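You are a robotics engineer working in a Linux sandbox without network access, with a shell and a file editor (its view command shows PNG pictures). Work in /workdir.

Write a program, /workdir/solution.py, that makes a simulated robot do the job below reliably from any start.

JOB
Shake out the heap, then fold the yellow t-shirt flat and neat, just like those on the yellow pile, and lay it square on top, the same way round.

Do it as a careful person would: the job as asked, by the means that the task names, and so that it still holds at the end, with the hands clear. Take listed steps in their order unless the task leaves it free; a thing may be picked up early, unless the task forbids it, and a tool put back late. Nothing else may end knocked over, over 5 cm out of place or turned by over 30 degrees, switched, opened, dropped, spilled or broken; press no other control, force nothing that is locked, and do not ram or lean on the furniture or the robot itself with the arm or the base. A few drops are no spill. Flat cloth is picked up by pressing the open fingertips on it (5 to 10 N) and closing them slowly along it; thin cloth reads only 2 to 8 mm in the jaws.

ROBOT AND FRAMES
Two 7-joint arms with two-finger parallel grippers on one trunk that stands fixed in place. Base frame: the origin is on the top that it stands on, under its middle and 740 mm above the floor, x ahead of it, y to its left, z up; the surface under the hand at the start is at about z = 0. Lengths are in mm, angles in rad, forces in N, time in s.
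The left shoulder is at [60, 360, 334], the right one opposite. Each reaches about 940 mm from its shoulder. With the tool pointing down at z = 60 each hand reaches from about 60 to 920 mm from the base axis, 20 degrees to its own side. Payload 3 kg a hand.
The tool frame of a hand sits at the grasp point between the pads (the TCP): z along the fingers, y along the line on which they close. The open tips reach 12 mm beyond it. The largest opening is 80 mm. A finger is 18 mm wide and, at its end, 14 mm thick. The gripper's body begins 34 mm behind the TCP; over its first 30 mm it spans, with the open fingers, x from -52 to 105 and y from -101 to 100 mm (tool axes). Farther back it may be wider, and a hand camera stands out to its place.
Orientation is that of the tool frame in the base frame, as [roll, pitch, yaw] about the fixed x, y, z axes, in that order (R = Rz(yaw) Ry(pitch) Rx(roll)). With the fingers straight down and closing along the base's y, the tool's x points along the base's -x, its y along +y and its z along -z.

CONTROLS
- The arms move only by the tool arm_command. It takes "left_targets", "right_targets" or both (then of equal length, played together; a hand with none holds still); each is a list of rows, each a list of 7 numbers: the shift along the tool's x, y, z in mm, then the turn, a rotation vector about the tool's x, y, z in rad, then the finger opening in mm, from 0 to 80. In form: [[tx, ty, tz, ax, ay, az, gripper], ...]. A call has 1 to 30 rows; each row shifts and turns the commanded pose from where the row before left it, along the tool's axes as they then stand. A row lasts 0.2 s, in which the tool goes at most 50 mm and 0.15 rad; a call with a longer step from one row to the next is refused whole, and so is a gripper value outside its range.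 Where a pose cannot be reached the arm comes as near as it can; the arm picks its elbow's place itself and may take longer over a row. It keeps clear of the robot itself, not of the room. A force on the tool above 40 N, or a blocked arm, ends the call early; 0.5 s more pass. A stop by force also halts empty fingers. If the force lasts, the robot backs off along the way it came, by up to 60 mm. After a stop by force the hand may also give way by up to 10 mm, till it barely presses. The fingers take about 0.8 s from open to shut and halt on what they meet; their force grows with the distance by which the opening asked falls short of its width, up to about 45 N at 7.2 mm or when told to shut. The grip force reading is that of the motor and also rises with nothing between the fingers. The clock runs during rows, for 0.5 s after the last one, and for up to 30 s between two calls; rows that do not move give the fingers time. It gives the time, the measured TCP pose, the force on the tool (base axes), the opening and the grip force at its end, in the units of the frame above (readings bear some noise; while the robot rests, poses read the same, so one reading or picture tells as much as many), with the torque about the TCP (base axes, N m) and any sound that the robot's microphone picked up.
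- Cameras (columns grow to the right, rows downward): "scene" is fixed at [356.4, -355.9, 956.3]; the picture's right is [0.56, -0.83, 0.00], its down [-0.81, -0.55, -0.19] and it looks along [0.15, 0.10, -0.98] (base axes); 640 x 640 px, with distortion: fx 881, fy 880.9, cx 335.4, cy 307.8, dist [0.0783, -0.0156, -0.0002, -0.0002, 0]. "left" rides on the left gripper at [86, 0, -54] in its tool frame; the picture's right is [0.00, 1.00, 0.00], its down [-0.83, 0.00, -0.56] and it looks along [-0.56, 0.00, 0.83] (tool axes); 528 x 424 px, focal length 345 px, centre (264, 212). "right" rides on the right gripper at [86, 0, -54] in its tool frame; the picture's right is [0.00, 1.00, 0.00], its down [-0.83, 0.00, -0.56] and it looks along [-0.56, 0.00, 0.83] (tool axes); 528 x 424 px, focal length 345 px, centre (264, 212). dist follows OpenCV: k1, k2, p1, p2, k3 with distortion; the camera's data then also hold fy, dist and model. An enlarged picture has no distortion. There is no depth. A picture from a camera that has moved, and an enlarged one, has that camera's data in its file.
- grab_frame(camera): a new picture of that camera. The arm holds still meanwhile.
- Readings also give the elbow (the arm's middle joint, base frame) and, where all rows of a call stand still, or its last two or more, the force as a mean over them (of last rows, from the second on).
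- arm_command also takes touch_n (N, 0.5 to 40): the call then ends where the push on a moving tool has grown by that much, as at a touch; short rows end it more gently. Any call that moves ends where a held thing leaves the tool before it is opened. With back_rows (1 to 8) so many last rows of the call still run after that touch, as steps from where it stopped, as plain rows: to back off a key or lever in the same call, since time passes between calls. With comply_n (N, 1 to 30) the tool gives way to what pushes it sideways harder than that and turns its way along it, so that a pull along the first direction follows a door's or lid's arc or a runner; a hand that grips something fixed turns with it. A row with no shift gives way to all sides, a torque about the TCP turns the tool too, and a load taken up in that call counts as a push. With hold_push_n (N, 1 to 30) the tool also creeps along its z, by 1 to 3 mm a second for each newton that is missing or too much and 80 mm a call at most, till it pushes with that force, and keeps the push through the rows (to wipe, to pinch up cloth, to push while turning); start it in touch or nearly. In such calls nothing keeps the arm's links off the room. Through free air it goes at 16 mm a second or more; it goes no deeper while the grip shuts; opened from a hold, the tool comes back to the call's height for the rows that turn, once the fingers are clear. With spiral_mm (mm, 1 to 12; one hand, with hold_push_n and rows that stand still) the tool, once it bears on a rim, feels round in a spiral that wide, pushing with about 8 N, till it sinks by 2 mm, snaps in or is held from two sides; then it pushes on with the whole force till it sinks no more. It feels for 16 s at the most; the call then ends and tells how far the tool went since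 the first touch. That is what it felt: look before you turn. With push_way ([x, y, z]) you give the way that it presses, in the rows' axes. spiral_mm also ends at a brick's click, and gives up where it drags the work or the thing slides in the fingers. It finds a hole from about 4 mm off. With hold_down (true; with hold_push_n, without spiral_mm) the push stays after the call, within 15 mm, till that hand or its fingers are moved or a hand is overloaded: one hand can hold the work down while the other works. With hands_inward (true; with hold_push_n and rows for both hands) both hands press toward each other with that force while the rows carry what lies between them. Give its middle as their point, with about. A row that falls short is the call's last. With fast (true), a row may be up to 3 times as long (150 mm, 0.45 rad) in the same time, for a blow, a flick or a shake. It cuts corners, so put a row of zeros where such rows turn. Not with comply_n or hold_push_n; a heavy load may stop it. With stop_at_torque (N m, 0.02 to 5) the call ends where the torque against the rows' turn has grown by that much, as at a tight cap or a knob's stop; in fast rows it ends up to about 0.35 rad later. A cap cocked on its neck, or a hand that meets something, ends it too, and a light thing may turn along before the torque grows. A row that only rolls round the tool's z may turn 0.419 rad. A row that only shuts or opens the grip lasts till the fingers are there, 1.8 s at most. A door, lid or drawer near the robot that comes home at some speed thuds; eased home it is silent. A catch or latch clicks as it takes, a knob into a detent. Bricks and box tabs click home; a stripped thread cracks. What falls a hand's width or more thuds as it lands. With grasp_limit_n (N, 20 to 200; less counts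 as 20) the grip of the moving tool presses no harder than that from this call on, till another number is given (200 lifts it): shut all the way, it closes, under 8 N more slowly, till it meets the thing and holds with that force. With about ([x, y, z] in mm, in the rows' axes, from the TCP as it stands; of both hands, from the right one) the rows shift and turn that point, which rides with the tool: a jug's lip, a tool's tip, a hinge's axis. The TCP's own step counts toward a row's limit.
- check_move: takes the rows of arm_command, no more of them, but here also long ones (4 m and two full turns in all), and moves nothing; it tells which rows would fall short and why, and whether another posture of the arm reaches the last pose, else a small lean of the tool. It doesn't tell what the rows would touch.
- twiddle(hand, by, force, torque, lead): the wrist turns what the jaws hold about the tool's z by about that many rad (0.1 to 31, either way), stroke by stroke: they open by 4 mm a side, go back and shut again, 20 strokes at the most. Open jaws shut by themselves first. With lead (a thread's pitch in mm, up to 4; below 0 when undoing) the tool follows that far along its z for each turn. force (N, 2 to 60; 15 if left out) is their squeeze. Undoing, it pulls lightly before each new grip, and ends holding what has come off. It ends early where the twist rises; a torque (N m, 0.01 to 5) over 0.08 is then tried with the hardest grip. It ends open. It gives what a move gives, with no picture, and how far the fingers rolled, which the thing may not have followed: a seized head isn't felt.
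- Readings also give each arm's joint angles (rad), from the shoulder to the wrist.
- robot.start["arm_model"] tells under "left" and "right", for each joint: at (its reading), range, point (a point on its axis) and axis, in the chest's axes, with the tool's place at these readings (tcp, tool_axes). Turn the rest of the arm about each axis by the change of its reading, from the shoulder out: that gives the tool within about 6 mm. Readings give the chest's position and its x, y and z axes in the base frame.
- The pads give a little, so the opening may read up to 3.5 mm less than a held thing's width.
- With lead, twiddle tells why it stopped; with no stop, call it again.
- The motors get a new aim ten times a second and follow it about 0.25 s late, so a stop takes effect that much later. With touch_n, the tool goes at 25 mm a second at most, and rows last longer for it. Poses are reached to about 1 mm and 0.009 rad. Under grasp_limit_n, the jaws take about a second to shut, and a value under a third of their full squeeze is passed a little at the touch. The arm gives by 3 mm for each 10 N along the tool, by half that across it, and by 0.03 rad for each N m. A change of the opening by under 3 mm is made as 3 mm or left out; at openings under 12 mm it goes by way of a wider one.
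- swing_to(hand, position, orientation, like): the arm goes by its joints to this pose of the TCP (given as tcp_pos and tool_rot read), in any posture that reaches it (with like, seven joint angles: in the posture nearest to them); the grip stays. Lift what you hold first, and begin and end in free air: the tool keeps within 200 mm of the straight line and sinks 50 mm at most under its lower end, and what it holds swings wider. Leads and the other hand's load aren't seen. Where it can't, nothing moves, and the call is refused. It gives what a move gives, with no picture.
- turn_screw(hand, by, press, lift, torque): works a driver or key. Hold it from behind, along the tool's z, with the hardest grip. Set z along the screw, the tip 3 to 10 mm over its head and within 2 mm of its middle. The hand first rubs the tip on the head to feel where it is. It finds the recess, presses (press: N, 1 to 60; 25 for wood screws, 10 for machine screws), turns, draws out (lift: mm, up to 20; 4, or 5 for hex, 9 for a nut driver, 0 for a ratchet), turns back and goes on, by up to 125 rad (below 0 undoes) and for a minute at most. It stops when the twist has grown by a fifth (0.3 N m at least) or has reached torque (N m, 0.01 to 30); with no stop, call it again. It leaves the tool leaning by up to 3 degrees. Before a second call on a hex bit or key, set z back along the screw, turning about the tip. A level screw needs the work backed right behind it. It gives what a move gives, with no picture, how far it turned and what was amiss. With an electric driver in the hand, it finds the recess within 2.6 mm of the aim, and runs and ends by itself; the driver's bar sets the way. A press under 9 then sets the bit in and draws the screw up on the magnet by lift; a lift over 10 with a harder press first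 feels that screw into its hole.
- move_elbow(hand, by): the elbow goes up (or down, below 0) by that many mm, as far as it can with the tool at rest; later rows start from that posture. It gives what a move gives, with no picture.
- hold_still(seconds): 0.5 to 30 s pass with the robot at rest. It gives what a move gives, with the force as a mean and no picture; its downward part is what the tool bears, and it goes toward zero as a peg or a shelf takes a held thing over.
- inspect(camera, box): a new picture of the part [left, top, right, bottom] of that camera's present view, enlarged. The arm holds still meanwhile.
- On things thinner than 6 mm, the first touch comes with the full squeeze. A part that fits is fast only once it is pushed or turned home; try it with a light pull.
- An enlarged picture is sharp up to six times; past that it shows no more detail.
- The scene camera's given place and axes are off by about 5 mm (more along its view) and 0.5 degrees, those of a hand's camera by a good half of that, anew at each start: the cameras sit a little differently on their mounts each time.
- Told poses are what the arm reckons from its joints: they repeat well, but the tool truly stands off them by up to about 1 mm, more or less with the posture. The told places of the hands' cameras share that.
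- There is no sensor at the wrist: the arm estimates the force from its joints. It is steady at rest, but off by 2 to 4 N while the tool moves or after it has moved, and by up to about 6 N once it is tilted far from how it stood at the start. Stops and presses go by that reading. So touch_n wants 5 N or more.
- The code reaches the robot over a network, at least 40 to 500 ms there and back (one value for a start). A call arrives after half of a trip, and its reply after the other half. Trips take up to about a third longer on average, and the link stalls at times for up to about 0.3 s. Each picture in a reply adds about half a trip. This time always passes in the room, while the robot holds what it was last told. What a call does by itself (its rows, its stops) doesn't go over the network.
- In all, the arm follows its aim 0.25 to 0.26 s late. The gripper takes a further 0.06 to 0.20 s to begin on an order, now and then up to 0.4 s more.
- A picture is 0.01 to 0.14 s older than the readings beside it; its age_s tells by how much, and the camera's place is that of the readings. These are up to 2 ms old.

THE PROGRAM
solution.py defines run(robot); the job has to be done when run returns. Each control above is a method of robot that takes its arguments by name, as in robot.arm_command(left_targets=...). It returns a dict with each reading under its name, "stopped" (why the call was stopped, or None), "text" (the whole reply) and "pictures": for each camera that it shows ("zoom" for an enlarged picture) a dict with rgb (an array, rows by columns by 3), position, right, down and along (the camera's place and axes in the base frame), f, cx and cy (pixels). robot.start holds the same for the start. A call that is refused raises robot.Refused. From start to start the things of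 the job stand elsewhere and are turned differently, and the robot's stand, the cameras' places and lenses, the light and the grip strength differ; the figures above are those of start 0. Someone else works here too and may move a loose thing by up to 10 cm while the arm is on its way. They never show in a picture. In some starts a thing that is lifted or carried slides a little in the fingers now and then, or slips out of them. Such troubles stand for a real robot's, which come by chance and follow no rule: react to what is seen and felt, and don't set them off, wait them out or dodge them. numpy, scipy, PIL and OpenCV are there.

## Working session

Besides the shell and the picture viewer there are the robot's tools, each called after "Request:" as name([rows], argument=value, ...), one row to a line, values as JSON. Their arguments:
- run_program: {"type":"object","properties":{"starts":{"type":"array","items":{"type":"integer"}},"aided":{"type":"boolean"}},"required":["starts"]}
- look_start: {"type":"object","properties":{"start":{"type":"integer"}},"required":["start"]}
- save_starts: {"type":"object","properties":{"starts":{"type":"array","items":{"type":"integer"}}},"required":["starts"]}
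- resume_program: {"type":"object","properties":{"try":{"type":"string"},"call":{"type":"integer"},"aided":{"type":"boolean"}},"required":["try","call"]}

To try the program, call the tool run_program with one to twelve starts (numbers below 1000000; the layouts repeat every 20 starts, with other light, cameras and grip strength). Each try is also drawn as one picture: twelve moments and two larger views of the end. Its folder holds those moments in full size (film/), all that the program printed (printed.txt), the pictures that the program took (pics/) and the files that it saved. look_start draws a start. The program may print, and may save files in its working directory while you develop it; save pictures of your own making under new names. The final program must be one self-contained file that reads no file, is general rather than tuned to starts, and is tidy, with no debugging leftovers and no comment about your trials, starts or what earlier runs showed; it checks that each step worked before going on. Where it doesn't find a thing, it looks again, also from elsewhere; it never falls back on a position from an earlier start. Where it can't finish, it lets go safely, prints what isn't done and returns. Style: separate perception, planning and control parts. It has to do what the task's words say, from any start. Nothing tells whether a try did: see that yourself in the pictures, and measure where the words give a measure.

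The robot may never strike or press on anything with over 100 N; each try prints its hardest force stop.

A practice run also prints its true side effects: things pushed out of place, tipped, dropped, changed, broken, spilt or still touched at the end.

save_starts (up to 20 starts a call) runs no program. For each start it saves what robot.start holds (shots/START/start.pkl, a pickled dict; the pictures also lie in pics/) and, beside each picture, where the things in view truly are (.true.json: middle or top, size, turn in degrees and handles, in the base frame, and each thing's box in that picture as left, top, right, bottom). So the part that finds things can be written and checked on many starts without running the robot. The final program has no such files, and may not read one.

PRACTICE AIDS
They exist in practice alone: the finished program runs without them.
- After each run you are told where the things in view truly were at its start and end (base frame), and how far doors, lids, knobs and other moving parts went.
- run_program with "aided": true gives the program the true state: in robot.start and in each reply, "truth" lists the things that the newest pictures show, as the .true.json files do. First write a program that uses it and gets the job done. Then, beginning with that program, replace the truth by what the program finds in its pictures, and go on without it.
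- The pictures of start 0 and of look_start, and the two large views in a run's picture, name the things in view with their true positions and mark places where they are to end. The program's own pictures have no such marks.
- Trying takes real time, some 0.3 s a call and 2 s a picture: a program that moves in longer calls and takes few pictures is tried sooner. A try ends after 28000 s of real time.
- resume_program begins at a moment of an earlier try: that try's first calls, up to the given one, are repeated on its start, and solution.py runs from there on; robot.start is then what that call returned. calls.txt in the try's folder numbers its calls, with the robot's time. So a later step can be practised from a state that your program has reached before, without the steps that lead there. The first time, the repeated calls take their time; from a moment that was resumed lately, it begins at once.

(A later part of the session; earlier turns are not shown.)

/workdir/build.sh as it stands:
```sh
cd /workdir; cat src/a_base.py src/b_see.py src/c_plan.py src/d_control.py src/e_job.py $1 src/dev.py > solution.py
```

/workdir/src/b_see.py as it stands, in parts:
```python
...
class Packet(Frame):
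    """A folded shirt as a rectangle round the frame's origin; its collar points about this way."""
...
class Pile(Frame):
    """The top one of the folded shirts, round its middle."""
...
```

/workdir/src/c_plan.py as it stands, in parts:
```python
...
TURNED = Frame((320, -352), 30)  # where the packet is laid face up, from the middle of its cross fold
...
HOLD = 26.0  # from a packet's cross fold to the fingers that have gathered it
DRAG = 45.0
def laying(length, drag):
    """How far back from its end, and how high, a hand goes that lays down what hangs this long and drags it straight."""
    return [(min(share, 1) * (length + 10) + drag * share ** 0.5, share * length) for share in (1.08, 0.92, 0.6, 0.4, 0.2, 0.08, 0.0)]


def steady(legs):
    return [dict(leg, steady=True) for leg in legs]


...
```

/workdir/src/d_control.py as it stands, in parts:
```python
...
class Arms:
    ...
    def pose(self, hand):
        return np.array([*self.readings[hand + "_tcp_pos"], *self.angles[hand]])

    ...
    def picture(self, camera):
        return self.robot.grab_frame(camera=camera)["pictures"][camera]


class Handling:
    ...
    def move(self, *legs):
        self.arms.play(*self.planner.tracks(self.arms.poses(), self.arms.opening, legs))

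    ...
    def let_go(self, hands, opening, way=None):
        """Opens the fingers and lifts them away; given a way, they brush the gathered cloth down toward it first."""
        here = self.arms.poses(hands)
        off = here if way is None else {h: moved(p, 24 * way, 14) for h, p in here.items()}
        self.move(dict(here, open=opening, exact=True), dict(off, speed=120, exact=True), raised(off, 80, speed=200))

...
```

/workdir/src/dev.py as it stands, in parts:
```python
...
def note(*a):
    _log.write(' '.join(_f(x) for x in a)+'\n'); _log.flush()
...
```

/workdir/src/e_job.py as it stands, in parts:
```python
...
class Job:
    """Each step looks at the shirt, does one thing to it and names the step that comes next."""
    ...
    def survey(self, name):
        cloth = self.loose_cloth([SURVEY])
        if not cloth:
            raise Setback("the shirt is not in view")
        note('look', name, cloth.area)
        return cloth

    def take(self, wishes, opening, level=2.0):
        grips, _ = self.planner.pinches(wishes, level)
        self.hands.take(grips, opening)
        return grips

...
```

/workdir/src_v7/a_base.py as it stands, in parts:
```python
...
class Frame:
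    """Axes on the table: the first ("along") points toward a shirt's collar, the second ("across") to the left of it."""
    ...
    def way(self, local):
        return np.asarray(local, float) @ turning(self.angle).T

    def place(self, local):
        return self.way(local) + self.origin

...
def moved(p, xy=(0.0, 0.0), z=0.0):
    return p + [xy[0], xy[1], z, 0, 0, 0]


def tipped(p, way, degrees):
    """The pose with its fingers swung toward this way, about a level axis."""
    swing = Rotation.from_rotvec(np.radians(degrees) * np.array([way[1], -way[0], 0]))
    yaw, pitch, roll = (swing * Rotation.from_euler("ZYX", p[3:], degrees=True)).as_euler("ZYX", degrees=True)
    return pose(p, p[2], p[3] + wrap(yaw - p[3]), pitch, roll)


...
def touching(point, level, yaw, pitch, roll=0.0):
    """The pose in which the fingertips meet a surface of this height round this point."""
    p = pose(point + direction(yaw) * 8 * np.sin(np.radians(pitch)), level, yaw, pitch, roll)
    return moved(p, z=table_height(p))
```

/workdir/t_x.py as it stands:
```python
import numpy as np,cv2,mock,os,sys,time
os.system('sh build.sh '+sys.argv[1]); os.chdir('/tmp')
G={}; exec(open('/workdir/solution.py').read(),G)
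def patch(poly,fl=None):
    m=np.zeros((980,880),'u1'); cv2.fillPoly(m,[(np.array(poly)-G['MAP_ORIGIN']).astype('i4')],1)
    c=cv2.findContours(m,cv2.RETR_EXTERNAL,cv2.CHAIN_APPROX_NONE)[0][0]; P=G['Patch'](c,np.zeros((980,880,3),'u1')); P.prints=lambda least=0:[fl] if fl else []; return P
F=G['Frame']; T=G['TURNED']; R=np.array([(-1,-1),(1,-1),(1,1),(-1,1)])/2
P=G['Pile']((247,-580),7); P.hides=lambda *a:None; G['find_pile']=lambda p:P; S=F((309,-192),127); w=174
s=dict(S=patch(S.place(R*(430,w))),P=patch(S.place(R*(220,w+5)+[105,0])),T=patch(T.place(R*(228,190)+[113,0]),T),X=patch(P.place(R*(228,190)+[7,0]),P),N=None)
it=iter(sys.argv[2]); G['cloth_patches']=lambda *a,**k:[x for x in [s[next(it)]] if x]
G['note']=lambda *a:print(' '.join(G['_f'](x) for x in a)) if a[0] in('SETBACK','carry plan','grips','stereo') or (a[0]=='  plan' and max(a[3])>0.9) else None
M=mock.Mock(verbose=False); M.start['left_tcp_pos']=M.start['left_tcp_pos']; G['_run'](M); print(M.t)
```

View /workdir/view/a.png

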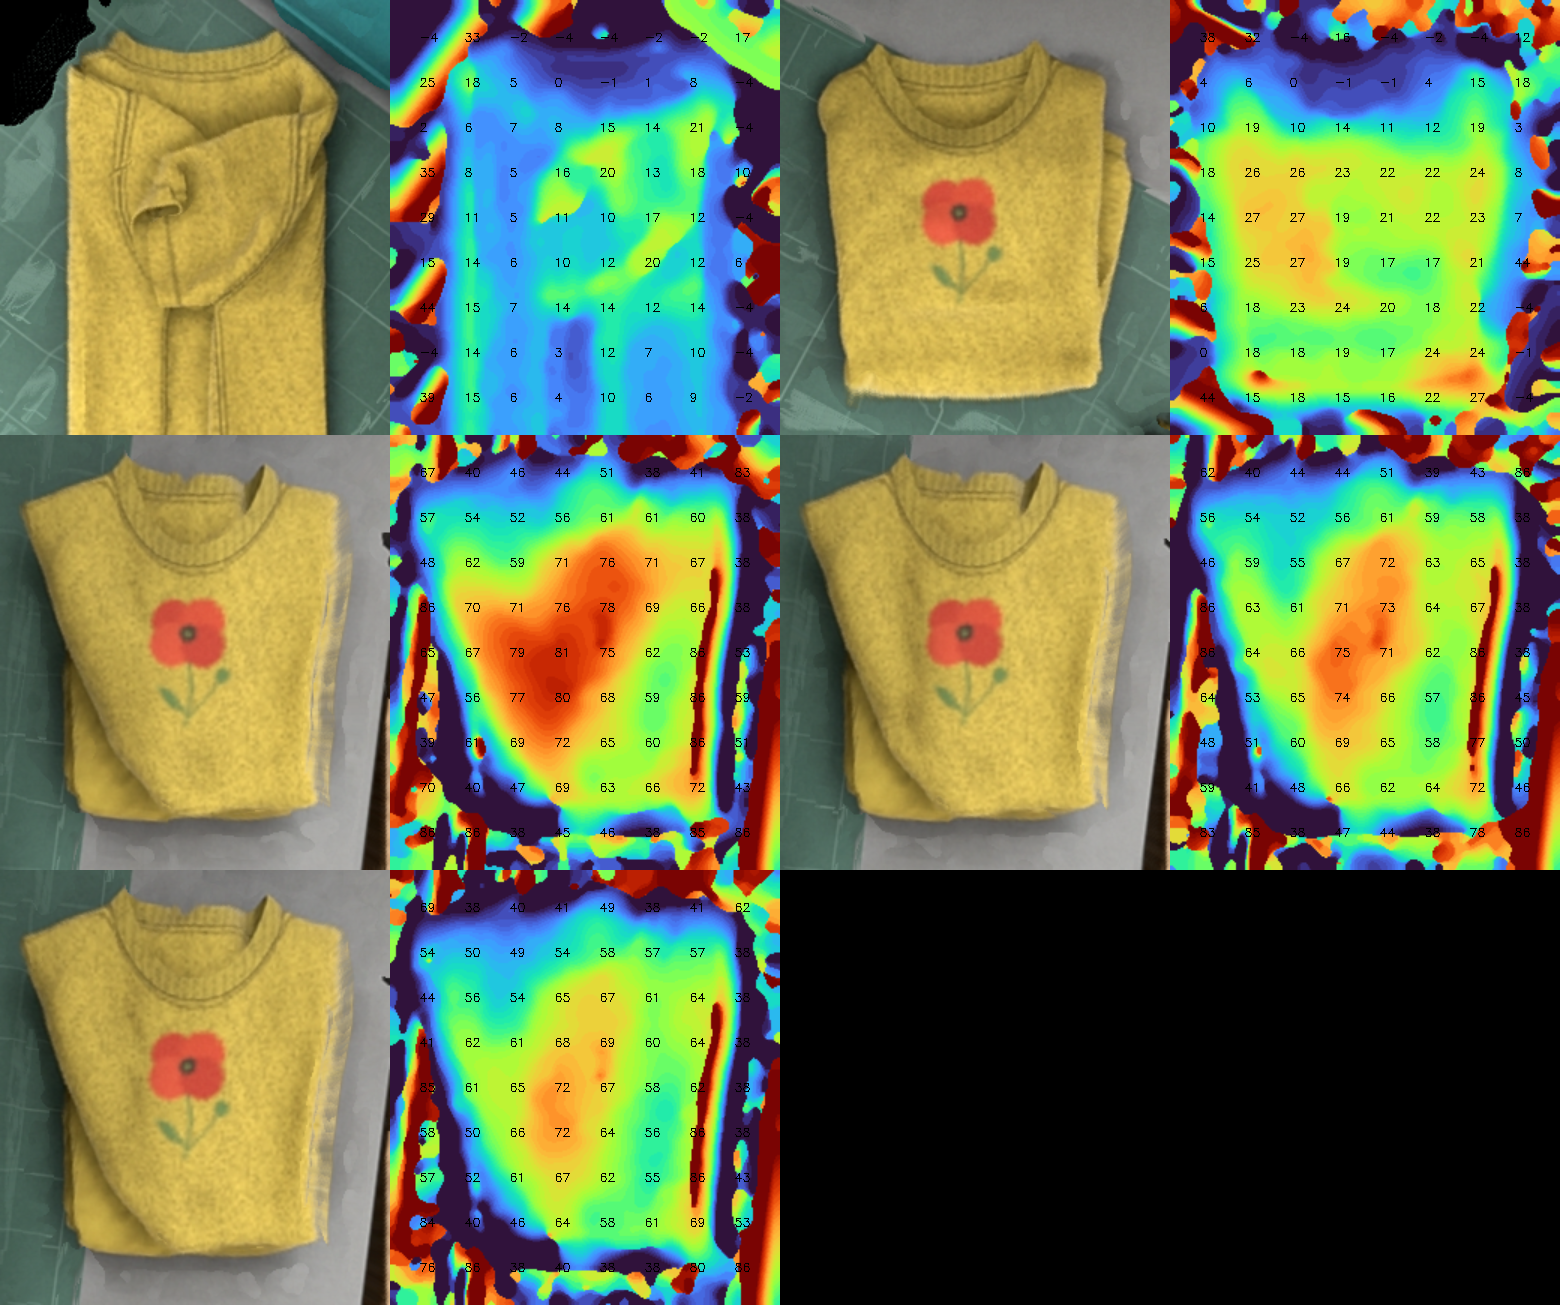

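```bash
cd /workdir && sed -n 97,102p runs/026*/calls.txt && cat > x/car.py <<'EOF'

def run(robot):
    job = Job(robot); H=job.hands; A=job.arms
    job.planner.pile=Pile((248,-580),6.9)
    for k,tau,opening,inset,pitch in VARIANTS:
        note('=====',k,tau,opening,inset,pitch)
        cloth=job.survey('turned'); src=Packet(cloth,TURNED.angle); L=src.length
        grip=touching(src.place((inset-L/2,0)),8,src.angle-90,pitch,9.0)
        H.take({'right':grip},opening,8.0,1.0)
        base=pose(grip,grip[2],grip[3],pitch)
        def at(back,rise,t): return dict(right=tipped(moved(base,src.way((back,0)),rise),src.way((1,0)),t))
        lift=[at(k*h,h,tau*min(1,h/60)) for h in (16,40,80,120)]+[at(min(k*120+50,215),200,tau),at(min(k*120+60,220),265,tau)]
        H.move(*steady(lift+[dict(lift[-1],rows=6)])); A.picture('right')
        tgt=Frame(TURNED.place((113,0)),TURNED.angle-10)
        lay=[tipped(touching(tgt.place((HOLD-L/2+back,0)),14+rise,tgt.angle-90,pitch),tgt.way((1,0)),tau*min(1,rise/L)) for back,rise in laying(L-HOLD,DRAG)]
        H.move(*steady([dict(right=lay[0],speed=150),dict(right=lay[0],rows=4)]+[dict(right=p,speed=130) for p in lay[1:5]])); A.picture('right')
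        H.move(*steady([dict(right=p,speed=130) for p in lay[5:]]))
        H.let_go(['right'],26,tgt.way((-1,0)))
    Packet(job.survey('turned'),TURNED.angle)
VARIANTS=[(1.4,-20,60,18,24),(1.4,-20,60,18,24),(1.0,0,60,18,24)]
EOF
python3 t_x.py x/car.py TTTT | grep -v SWING
```

```text
97 298.6 s arm_command
98 301.4 s arm_command
99 304.4 s arm_command
100 309.9 s arm_command
101 310.0 s grab_frame
102 311.6 s arm_command
Traceback (most recent call last):
  File "/workdir/t_x.py", line 12, in <module>
    M=mock.Mock(verbose=False); M.start['left_tcp_pos']=M.start['left_tcp_pos']; G['_run'](M); print(M.t)
                                                                                 ~~~~~~~~~^^^
  File "<string>", line 1110, in run
  File "<string>", line 923, in survey
  File "<string>", line 918, in loose_cloth
  File "<string>", line 360, in hides
TypeError: 'NoneType' object is not subscriptable
```

```bash
cd /workdir; ls; wc -l src/*.py; cat build.sh; cat src/a_base.py
```

```text
build.sh
e1.py
ed.py
gw.py
hm.py
kin.py
lib0.py
log.txt
mock.py
mont.py
ov.py
pics
pv.py
runs
seq.py
shots
solution.py
src
src_v1
src_v2
src_v3
src_v4
src_v5
src_v6
src_v7
start0
summ.py
surv.py
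t_back.py
t_half.py
t_k.py
t_k2.py
t_k3.py
t_k4.py
t_line.py
t_match.py
t_mock.py
t_probe.py
t_probe2.py
t_probe3.py
t_see.py
t_x.py
tools.py
view
x
  112 src/a_base.py
  259 src/b_see.py
  334 src/c_plan.py
  161 src/d_control.py
   32 src/dev.py
  237 src/e_job.py
 1135 total
cd /workdir; cat src/a_base.py src/b_see.py src/c_plan.py src/d_control.py src/e_job.py $1 src/dev.py > solution.py
"""Shakes out the yellow t-shirt, folds it and lays it on the yellow pile.

The shirt is hung up by its tips until a hem corner and the opposite sleeve are found. It is then held
at a shoulder and the hem, shaken, and laid face down with that side folded in. The other side and the
lower half are folded over it, and the packet is turned face up and carried to the pile. Every step
begins with a look at what the one before it left. Lengths are in mm, angles in degrees.
"""
from contextlib import suppress
from itertools import product

import cv2
import numpy as np
from scipy.ndimage import map_coordinates
from scipy.optimize import minimize
from scipy.spatial.transform import Rotation


class Setback(Exception):
    """A step did not work; the hands let go and the work begins anew."""


class Miss(Setback):
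    """A pinch caught nothing, and the cloth still lies as it did."""


# ---------------------------------------------------------------- geometry

HANDS = ("left", "right")
FINGERS_DOWN = np.diag([-1.0, 1.0, -1.0])


def norm(v):
    return np.linalg.norm(v, axis=-1)


def unit(v):
    v = np.asarray(v, float)
    return v / np.maximum(norm(v), 1e-9)[..., None]


def square_to(axes, v):
    """The direction of the part of v that is square to these unit vectors."""
    return unit(v - (v * axes).sum(-1)[..., None] * axes)


def heading(v):
    return float(np.degrees(np.arctan2(v[1], v[0])))


def direction(degrees):
    return np.array([np.cos(np.radians(degrees)), np.sin(np.radians(degrees))])


def turning(degrees):
    return np.column_stack([direction(degrees), direction(degrees + 90)])


def wrap(degrees, period=360.0):
    return (degrees + period / 2) % period - period / 2


class Frame:
    """Axes on the table: the first ("along") points toward a shirt's collar, the second ("across") to the left of it."""

    def __init__(self, origin, angle):
        self.origin, self.angle = np.array(origin, float), float(angle)

    def way(self, local):
        return np.asarray(local, float) @ turning(self.angle).T

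    def place(self, local):
        return self.way(local) + self.origin

    def local(self, points):
        return (np.asarray(points, float) - self.origin) @ turning(self.angle)


def pose(xy, z, yaw, pitch=0.0, roll=0.0):
    """A hand's pose. With all angles 0 the fingers point down, close along y and the camera is on
    the -x side; pitch leans the fingers toward the camera's side, roll toward the hand's left."""
    return np.array([xy[0], xy[1], z, yaw, pitch, roll], float)


def moved(p, xy=(0.0, 0.0), z=0.0):
    return p + [xy[0], xy[1], z, 0, 0, 0]


def tipped(p, way, degrees):
    """The pose with its fingers swung toward this way, about a level axis."""
    swing = Rotation.from_rotvec(np.radians(degrees) * np.array([way[1], -way[0], 0]))
    yaw, pitch, roll = (swing * Rotation.from_euler("ZYX", p[3:], degrees=True)).as_euler("ZYX", degrees=True)
    return pose(p, p[2], p[3] + wrap(yaw - p[3]), pitch, roll)


def tool_axes(p):
    return Rotation.from_euler("ZYX", p[..., 3:], degrees=True).as_matrix() @ FINGERS_DOWN


def backed(p, distance):
    return p - np.pad(distance * tool_axes(p)[:, 2], (0, 3))


def table_height(p):
    """The height of the TCP at which the fingertips, leaning as in this pose, meet the bare table."""
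    lean = np.radians(p[4])
    return 12.3 * np.cos(lean) + 9 * abs(np.sin(lean))


def touching(point, level, yaw, pitch, roll=0.0):
    """The pose in which the fingertips meet a surface of this height round this point."""
    p = pose(point + direction(yaw) * 8 * np.sin(np.radians(pitch)), level, yaw, pitch, roll)
    return moved(p, z=table_height(p))
```

```bash
cd /workdir; cat src/b_see.py
```

```text
# ---------------------------------------------------------------- perception

MAP_X, MAP_Y = (-120, 760), (-820, 160)
MAP_ORIGIN = np.array([MAP_X[0], MAP_Y[0]], float)


def plan_view(picture, z):
    """The picture laid out on the plane at height z: one pixel a millimetre, column = x, row = y."""
    x, y = np.meshgrid(np.arange(*MAP_X), np.arange(*MAP_Y))
    rays = np.dstack([x, y, np.full(x.shape, z)]) - picture["position"]
    scale = picture["f"] / np.maximum(rays @ picture["along"], 1e-6)
    u, v = picture["cx"] + scale * (rays @ picture["right"]), picture["cy"] + scale * (rays @ picture["down"])
    return cv2.remap(np.ascontiguousarray(picture["rgb"]), u.astype("f4"), v.astype("f4"), cv2.INTER_LINEAR)


def disc(radius):
    return cv2.getStructuringElement(cv2.MORPH_ELLIPSE, (2 * radius + 1, 2 * radius + 1))


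def points_of(mask):
    return np.argwhere(mask)[:, ::-1] + MAP_ORIGIN


def channels(view):
    return cv2.split(cv2.GaussianBlur(view, (0, 0), 0.8).astype("f4") + 1)


def yellow(view):
    r, g, b = channels(view)
    return ((np.minimum(r, g) - b) / np.maximum(r, g) > 0.3) & (r > 0.9 * g) & (g > 18)


def red(view):
    r, g, b = channels(view)
    return (r > 1.7 * g) & (r > 1.7 * b) & (r > 35)


class Patch:
    """A connected piece of yellow cloth in a plan view."""

    def __init__(self, contour, view):
        self.view = view
        self.mask = cv2.drawContours(np.zeros(view.shape[:2], "u1"), [contour], 0, 1, -1)
        self.inside = points_of(self.mask)
        self.area = len(self.inside)
        self.outline = contour[:, 0] + MAP_ORIGIN
        self.rim = self.outline[::3]
        self.normals = unit(np.roll(self.outline, 7, 0) - np.roll(self.outline, -7, 0))[::3, ::-1] * [1, -1]

    def near(self, point):
        return self.inside[norm(self.inside - point) < 40]

    def inward(self, point):
        """The direction from an outline point into the cloth."""
        return unit(self.near(point).mean(0) - point)

    def farthest_from(self, point):
        return self.outline[norm(self.outline - point).argmax()]

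    def extreme(self, way):
        return self.outline[(self.outline @ way).argmax()]

    def corners(self):
        return cv2.approxPolyDP(cv2.convexHull(self.outline.astype("f4")), 6, True)[:, 0]

    def prints(self, least=900):
        """A frame for each red flower that shows. Its green leaves lie on the side away from the collar."""
        blooms = cv2.morphologyEx((red(self.view) * self.mask).astype("u1"), cv2.MORPH_CLOSE, disc(4))
        _, _, stats, centres = cv2.connectedComponentsWithStats(blooms)
        r, g, _ = channels(self.view)
        greenness, frames = (g / r)[self.mask > 0], []
        for centre in centres[1:][stats[1:, cv2.CC_STAT_AREA] > least] + MAP_ORIGIN:
            round_it = norm(self.inside - centre) < 58
            weights = round_it * np.maximum(0, greenness - np.median(greenness[round_it]) - 0.08)
            frames.append(Frame(centre, heading(weights @ (centre - self.inside))))
        return frames


def cloth_patches(picture, z, without=None):
    """The pieces of yellow cloth in a picture, the largest first."""
    view = plan_view(picture, z)
    mask = (yellow(view) | red(view)).astype("u1")
    if without is not None:
        mask[without > 0] = 0
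    mask = cv2.morphologyEx(cv2.morphologyEx(mask, cv2.MORPH_CLOSE, disc(2)), cv2.MORPH_OPEN, disc(3))
    contours, _ = cv2.findContours(mask, cv2.RETR_EXTERNAL, cv2.CHAIN_APPROX_NONE)
    return [Patch(c, view) for c in sorted(contours, key=cv2.contourArea, reverse=True) if cv2.contourArea(c) > 8000]


def polyline(corners, step):
    """Evenly spaced points along a line of corners, and the normals to its right."""
    points, normals = [], []
    for a, b in zip(corners[:-1], corners[1:]):
        count = max(1, round(norm(b - a) / step))
        points += [a + (b - a) * (k + 0.5) / count for k in range(count)]
        normals += [unit(b - a)[::-1] * [1, -1]] * count
    return np.array(points), np.array(normals)


class Pattern:
    """An outline that is the same on both sides, given by its left half from the lower end to the collar."""

    def __init__(self, *half):
        half = np.array(half, float)
        self.corners = np.vstack([half * [1, -1], half[-2::-1]])
        self.points, self.normals = polyline(self.corners, 6)
        self.along, self.across = self.points.T
        self.middle = (half[0] + half[-1]) / 2


FLAT = Pattern((0, 0), (0, 150), (255, 152), (242, 192), (331, 247), (427, 50), (416, 25), (414, 0))
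FOLDED = Pattern((-108, 0), (-105, 86), (92, 89), (108, 50), (99, 25), (97, 0))
FAR_PART = FLAT.across < 60
BODY_PART = FAR_PART & ((FLAT.along < 200) | (FLAT.across > -75))
FAR_SLEEVE, FAR_HEM = FLAT.corners[4], FLAT.corners[1]
NECKLINE = np.array([(-14, -10), (-30, -7), (-45, 3), (-58, 17), (-66, 33)], float)  # from the collar's tip, on the front


class Fit(Frame):
    """A pattern, or the part of it that shows, laid over a patch of cloth."""

    def __init__(self, patch, pattern, part, middle, angle):
        self.patch, self.pattern = patch, pattern
        for tolerance in (16, 12, 10, 8, 7, 7):
            super().__init__(middle - turning(angle) @ pattern.middle, angle)
            points, normals = self.place(pattern.points), self.way(pattern.normals)
            targets, gaps = self.gaps()
            weights = np.exp(-0.5 * (gaps / tolerance) ** 2) * part
            rates = np.column_stack([normals, ((points - middle) * normals[:, ::-1] * [1, -1]).sum(1) / 200])
            step = np.linalg.solve((rates.T * weights) @ rates + np.eye(3), (rates.T * weights) @ ((targets - points) * normals).sum(1))
            middle, angle = middle + step[:2], angle + np.degrees(step[2] / 200)
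        self.matches = np.exp(-0.5 * (gaps / 9) ** 2)
        self.quality = self.matches[part].mean()

    def gaps(self):
        """For each pattern point, the nearest outline point that faces the same way, and how far off it is."""
        turned_away = self.way(self.pattern.normals) @ self.patch.normals.T < 0.8
        distances = norm(self.place(self.pattern.points)[:, None] - self.patch.rim) + 1000 * turned_away
        return self.patch.rim[distances.argmin(1)], distances.min(1)


def best_fit(patch, pattern, part, guess, slack, twist=20):
    """The best fit within this distance and angle of a guessed frame."""
    fits, middle = [], guess.place(pattern.middle)
    for angle in guess.angle + np.arange(-twist, twist + 1, 4):
        frame = Frame(middle, angle)
        points = frame.place(pattern.points[part] - pattern.middle)
        i, j = np.nonzero(frame.way(pattern.normals[part]) @ patch.normals.T > 0.95)
        votes, xs, ys = np.histogram2d(*(patch.rim[j] - points[i]).T, bins=slack // 2, range=[(-slack, slack)] * 2)
        x, y = np.unravel_index(cv2.GaussianBlur(votes, (0, 0), 1.5).argmax(), votes.shape)
        fits.append(Fit(patch, pattern, part, middle + (xs[x] + 2, ys[y] + 2), angle))
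    return max(fits, key=lambda fit: fit.quality)


def diagonal_shirt(patch, hem, sleeve, side):
    """The shirt, if it lies stretched from this hem corner (on its left for side 1, else -1) to the opposite sleeve."""
    angle = heading(sleeve - hem) + 50 * side
    part = (side * FLAT.across > -60) & (FLAT.along > 20)
    shirt = best_fit(patch, FLAT, part, Frame(hem - turning(angle) @ (10, 145 * side), angle), 50)
    note('diag', side, shirt.origin, shirt.angle, shirt.quality, shirt.matches[part & (FLAT.along > 385)].mean())
    return shirt if shirt.quality > 0.6 and shirt.matches[part & (FLAT.along > 385)].mean() > 0.58 else None


def outermost(frame, patch, way, low, high):
    """The outline point, in this frame, that lies farthest one way, of those from low to high on the other axis."""
    rim = frame.local(patch.outline)
    sideways = rim @ np.abs(way)[::-1]
    rim = rim[(low < sideways) & (sideways < high)]
    if not len(rim):
        raise Setback("the shirt's edge is not where it should be")
    return rim[(rim @ way).argmax()]


def collar_tip(shirt):
    return outermost(shirt, shirt.patch, (1, 0), -85, -5)


def shows_front(shirt):
    """Whether the flower shows, or the dark line of the deeper neckline that only the front has."""
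    light = cv2.GaussianBlur(shirt.patch.view[..., :2].astype("f4").sum(2), (0, 0), 0.7)
    starts = collar_tip(shirt) + np.array(list(product(range(-8, 13), range(-12, 9))))[:, None]
    darkness = []
    for twist in (-10, 0, 10):
        points, normals = polyline(NECKLINE @ turning(twist).T, 2)
        inner, line, outer = (map_coordinates(light, (shirt.place(starts + points + aside * normals) - MAP_ORIGIN).T[::-1], order=1)
                              for aside in (-3.5, 0, 3.5))
        darkness.append(np.clip(np.minimum(inner, outer) / (line + 1) - 1, -0.05, 0.12).mean(0).max())
    note('neckline', round(1000 * max(darkness)), 'red', int((red(shirt.patch.view) * shirt.patch.mask).sum()))
    return max(darkness) > 0.057 or bool(shirt.patch.prints(least=100))


class Lay:
    """The shirt as it lies with its left side folded in."""

    def __init__(self, patch, guess):
        self.shirt = shirt = best_fit(patch, FLAT, FAR_PART, guess, 70)
        note('fit', guess.local(shirt.origin), shirt.angle, shirt.quality)
        if shirt.quality < 0.45:
            raise Setback("the shirt does not lie flat")
        self.flatness = shirt.matches[BODY_PART].mean()
        self.sleeve, self.hem = patch.extreme(shirt.way((0.35, -1))), patch.extreme(shirt.way((-1, -1)))
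        self.sleeve_off, self.hem_off = shirt.place(FAR_SLEEVE) - self.sleeve, shirt.place(FAR_HEM) - self.hem
        along, across = np.array([outermost(shirt, patch, (0, 1), a - 12, a + 12) for a in range(30, 381, 50)]).T
        self.fold = np.poly1d(np.polyfit(along, across, 1))
        self.crooked = np.abs(across - self.fold(along)).max()
        note('edge', across, 'body', self.flatness, 'sleeve', norm(self.sleeve_off), 'hem', norm(self.hem_off), 'crooked', self.crooked)


class Packet(Frame):
    """A folded shirt as a rectangle round the frame's origin; its collar points about this way."""

    def __init__(self, patch, about):
        core = cv2.morphologyEx(patch.mask, cv2.MORPH_OPEN, disc(25))
        centre, _, angle = cv2.minAreaRect(points_of(core if core.any() else patch.mask).astype("f4"))
        super().__init__(centre, about + wrap(angle - about, 90))
        along, across = self.local(patch.outline).T
        if np.ptp(along) < 120 or np.ptp(across) < 120:
            raise Setback("the shirt is no packet")
        right, left = (np.median(across[(side * across > 0) & (abs(along) < 0.35 * np.ptp(along))]) for side in (-1, 1))
        fold, top = np.median(along[(along < 0) & (abs(across) < 0.3 * np.ptp(across))]), along.max()
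        self.origin = self.place(((fold + top) / 2, (left + right) / 2))
        self.length, self.width = top - fold, left - right
        self.sticks_out = max(fold - along.min(), across.max() - left, right - across.min())
        self.fullness = patch.area / (self.length * self.width)
        note('packet', self.origin, self.angle, 'size', self.length, self.width, 'out', self.sticks_out, 'full', self.fullness)


def end_corners(packet, patch, along, across):
    """For each hand, a point this far inside its corner of the end that is not the collar's."""
    return {h: patch.extreme(packet.way((-1, side))) + packet.way((along, -side * across)) for h, side in zip(HANDS, (-1, 1))}


class Pile(Frame):
    """The top one of the folded shirts, round its middle."""
    TOP = 42.0

    def corners(self):
        return self.place([(-110, -90), (115, -90), (115, 92), (-110, 92)])

    def box(self):
        low, high = self.corners().min(0), self.corners().max(0)
        return low[0], high[0], low[1], high[1], self.TOP

    def hides(self, picture, z):
        """What the pile covers of that picture's plan view at height z."""
        eye = picture["position"]
        shadow = [eye[:2] + (self.corners() - eye[:2]) * (eye[2] - z) / (eye[2] - h) for h in (0, self.TOP)]
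        mask = np.zeros((MAP_Y[1] - MAP_Y[0], MAP_X[1] - MAP_X[0]), "u1")
        return cv2.dilate(cv2.fillConvexPoly(mask, cv2.convexHull((np.vstack(shadow) - MAP_ORIGIN).astype("i4")), 1), disc(10))


def find_pile(picture):
    fits = [best_fit(patch, FOLDED, FOLDED.along < np.inf, flower, 16)
            for patch in cloth_patches(picture, Pile.TOP - 2) for flower in patch.prints()]
    best = max(fits, key=lambda fit: fit.quality, default=None)
    note('pile', [(f.origin, f.angle, f.quality) for f in fits])
    return Pile(best.origin, best.angle) if best and best.quality > 0.6 else None
```

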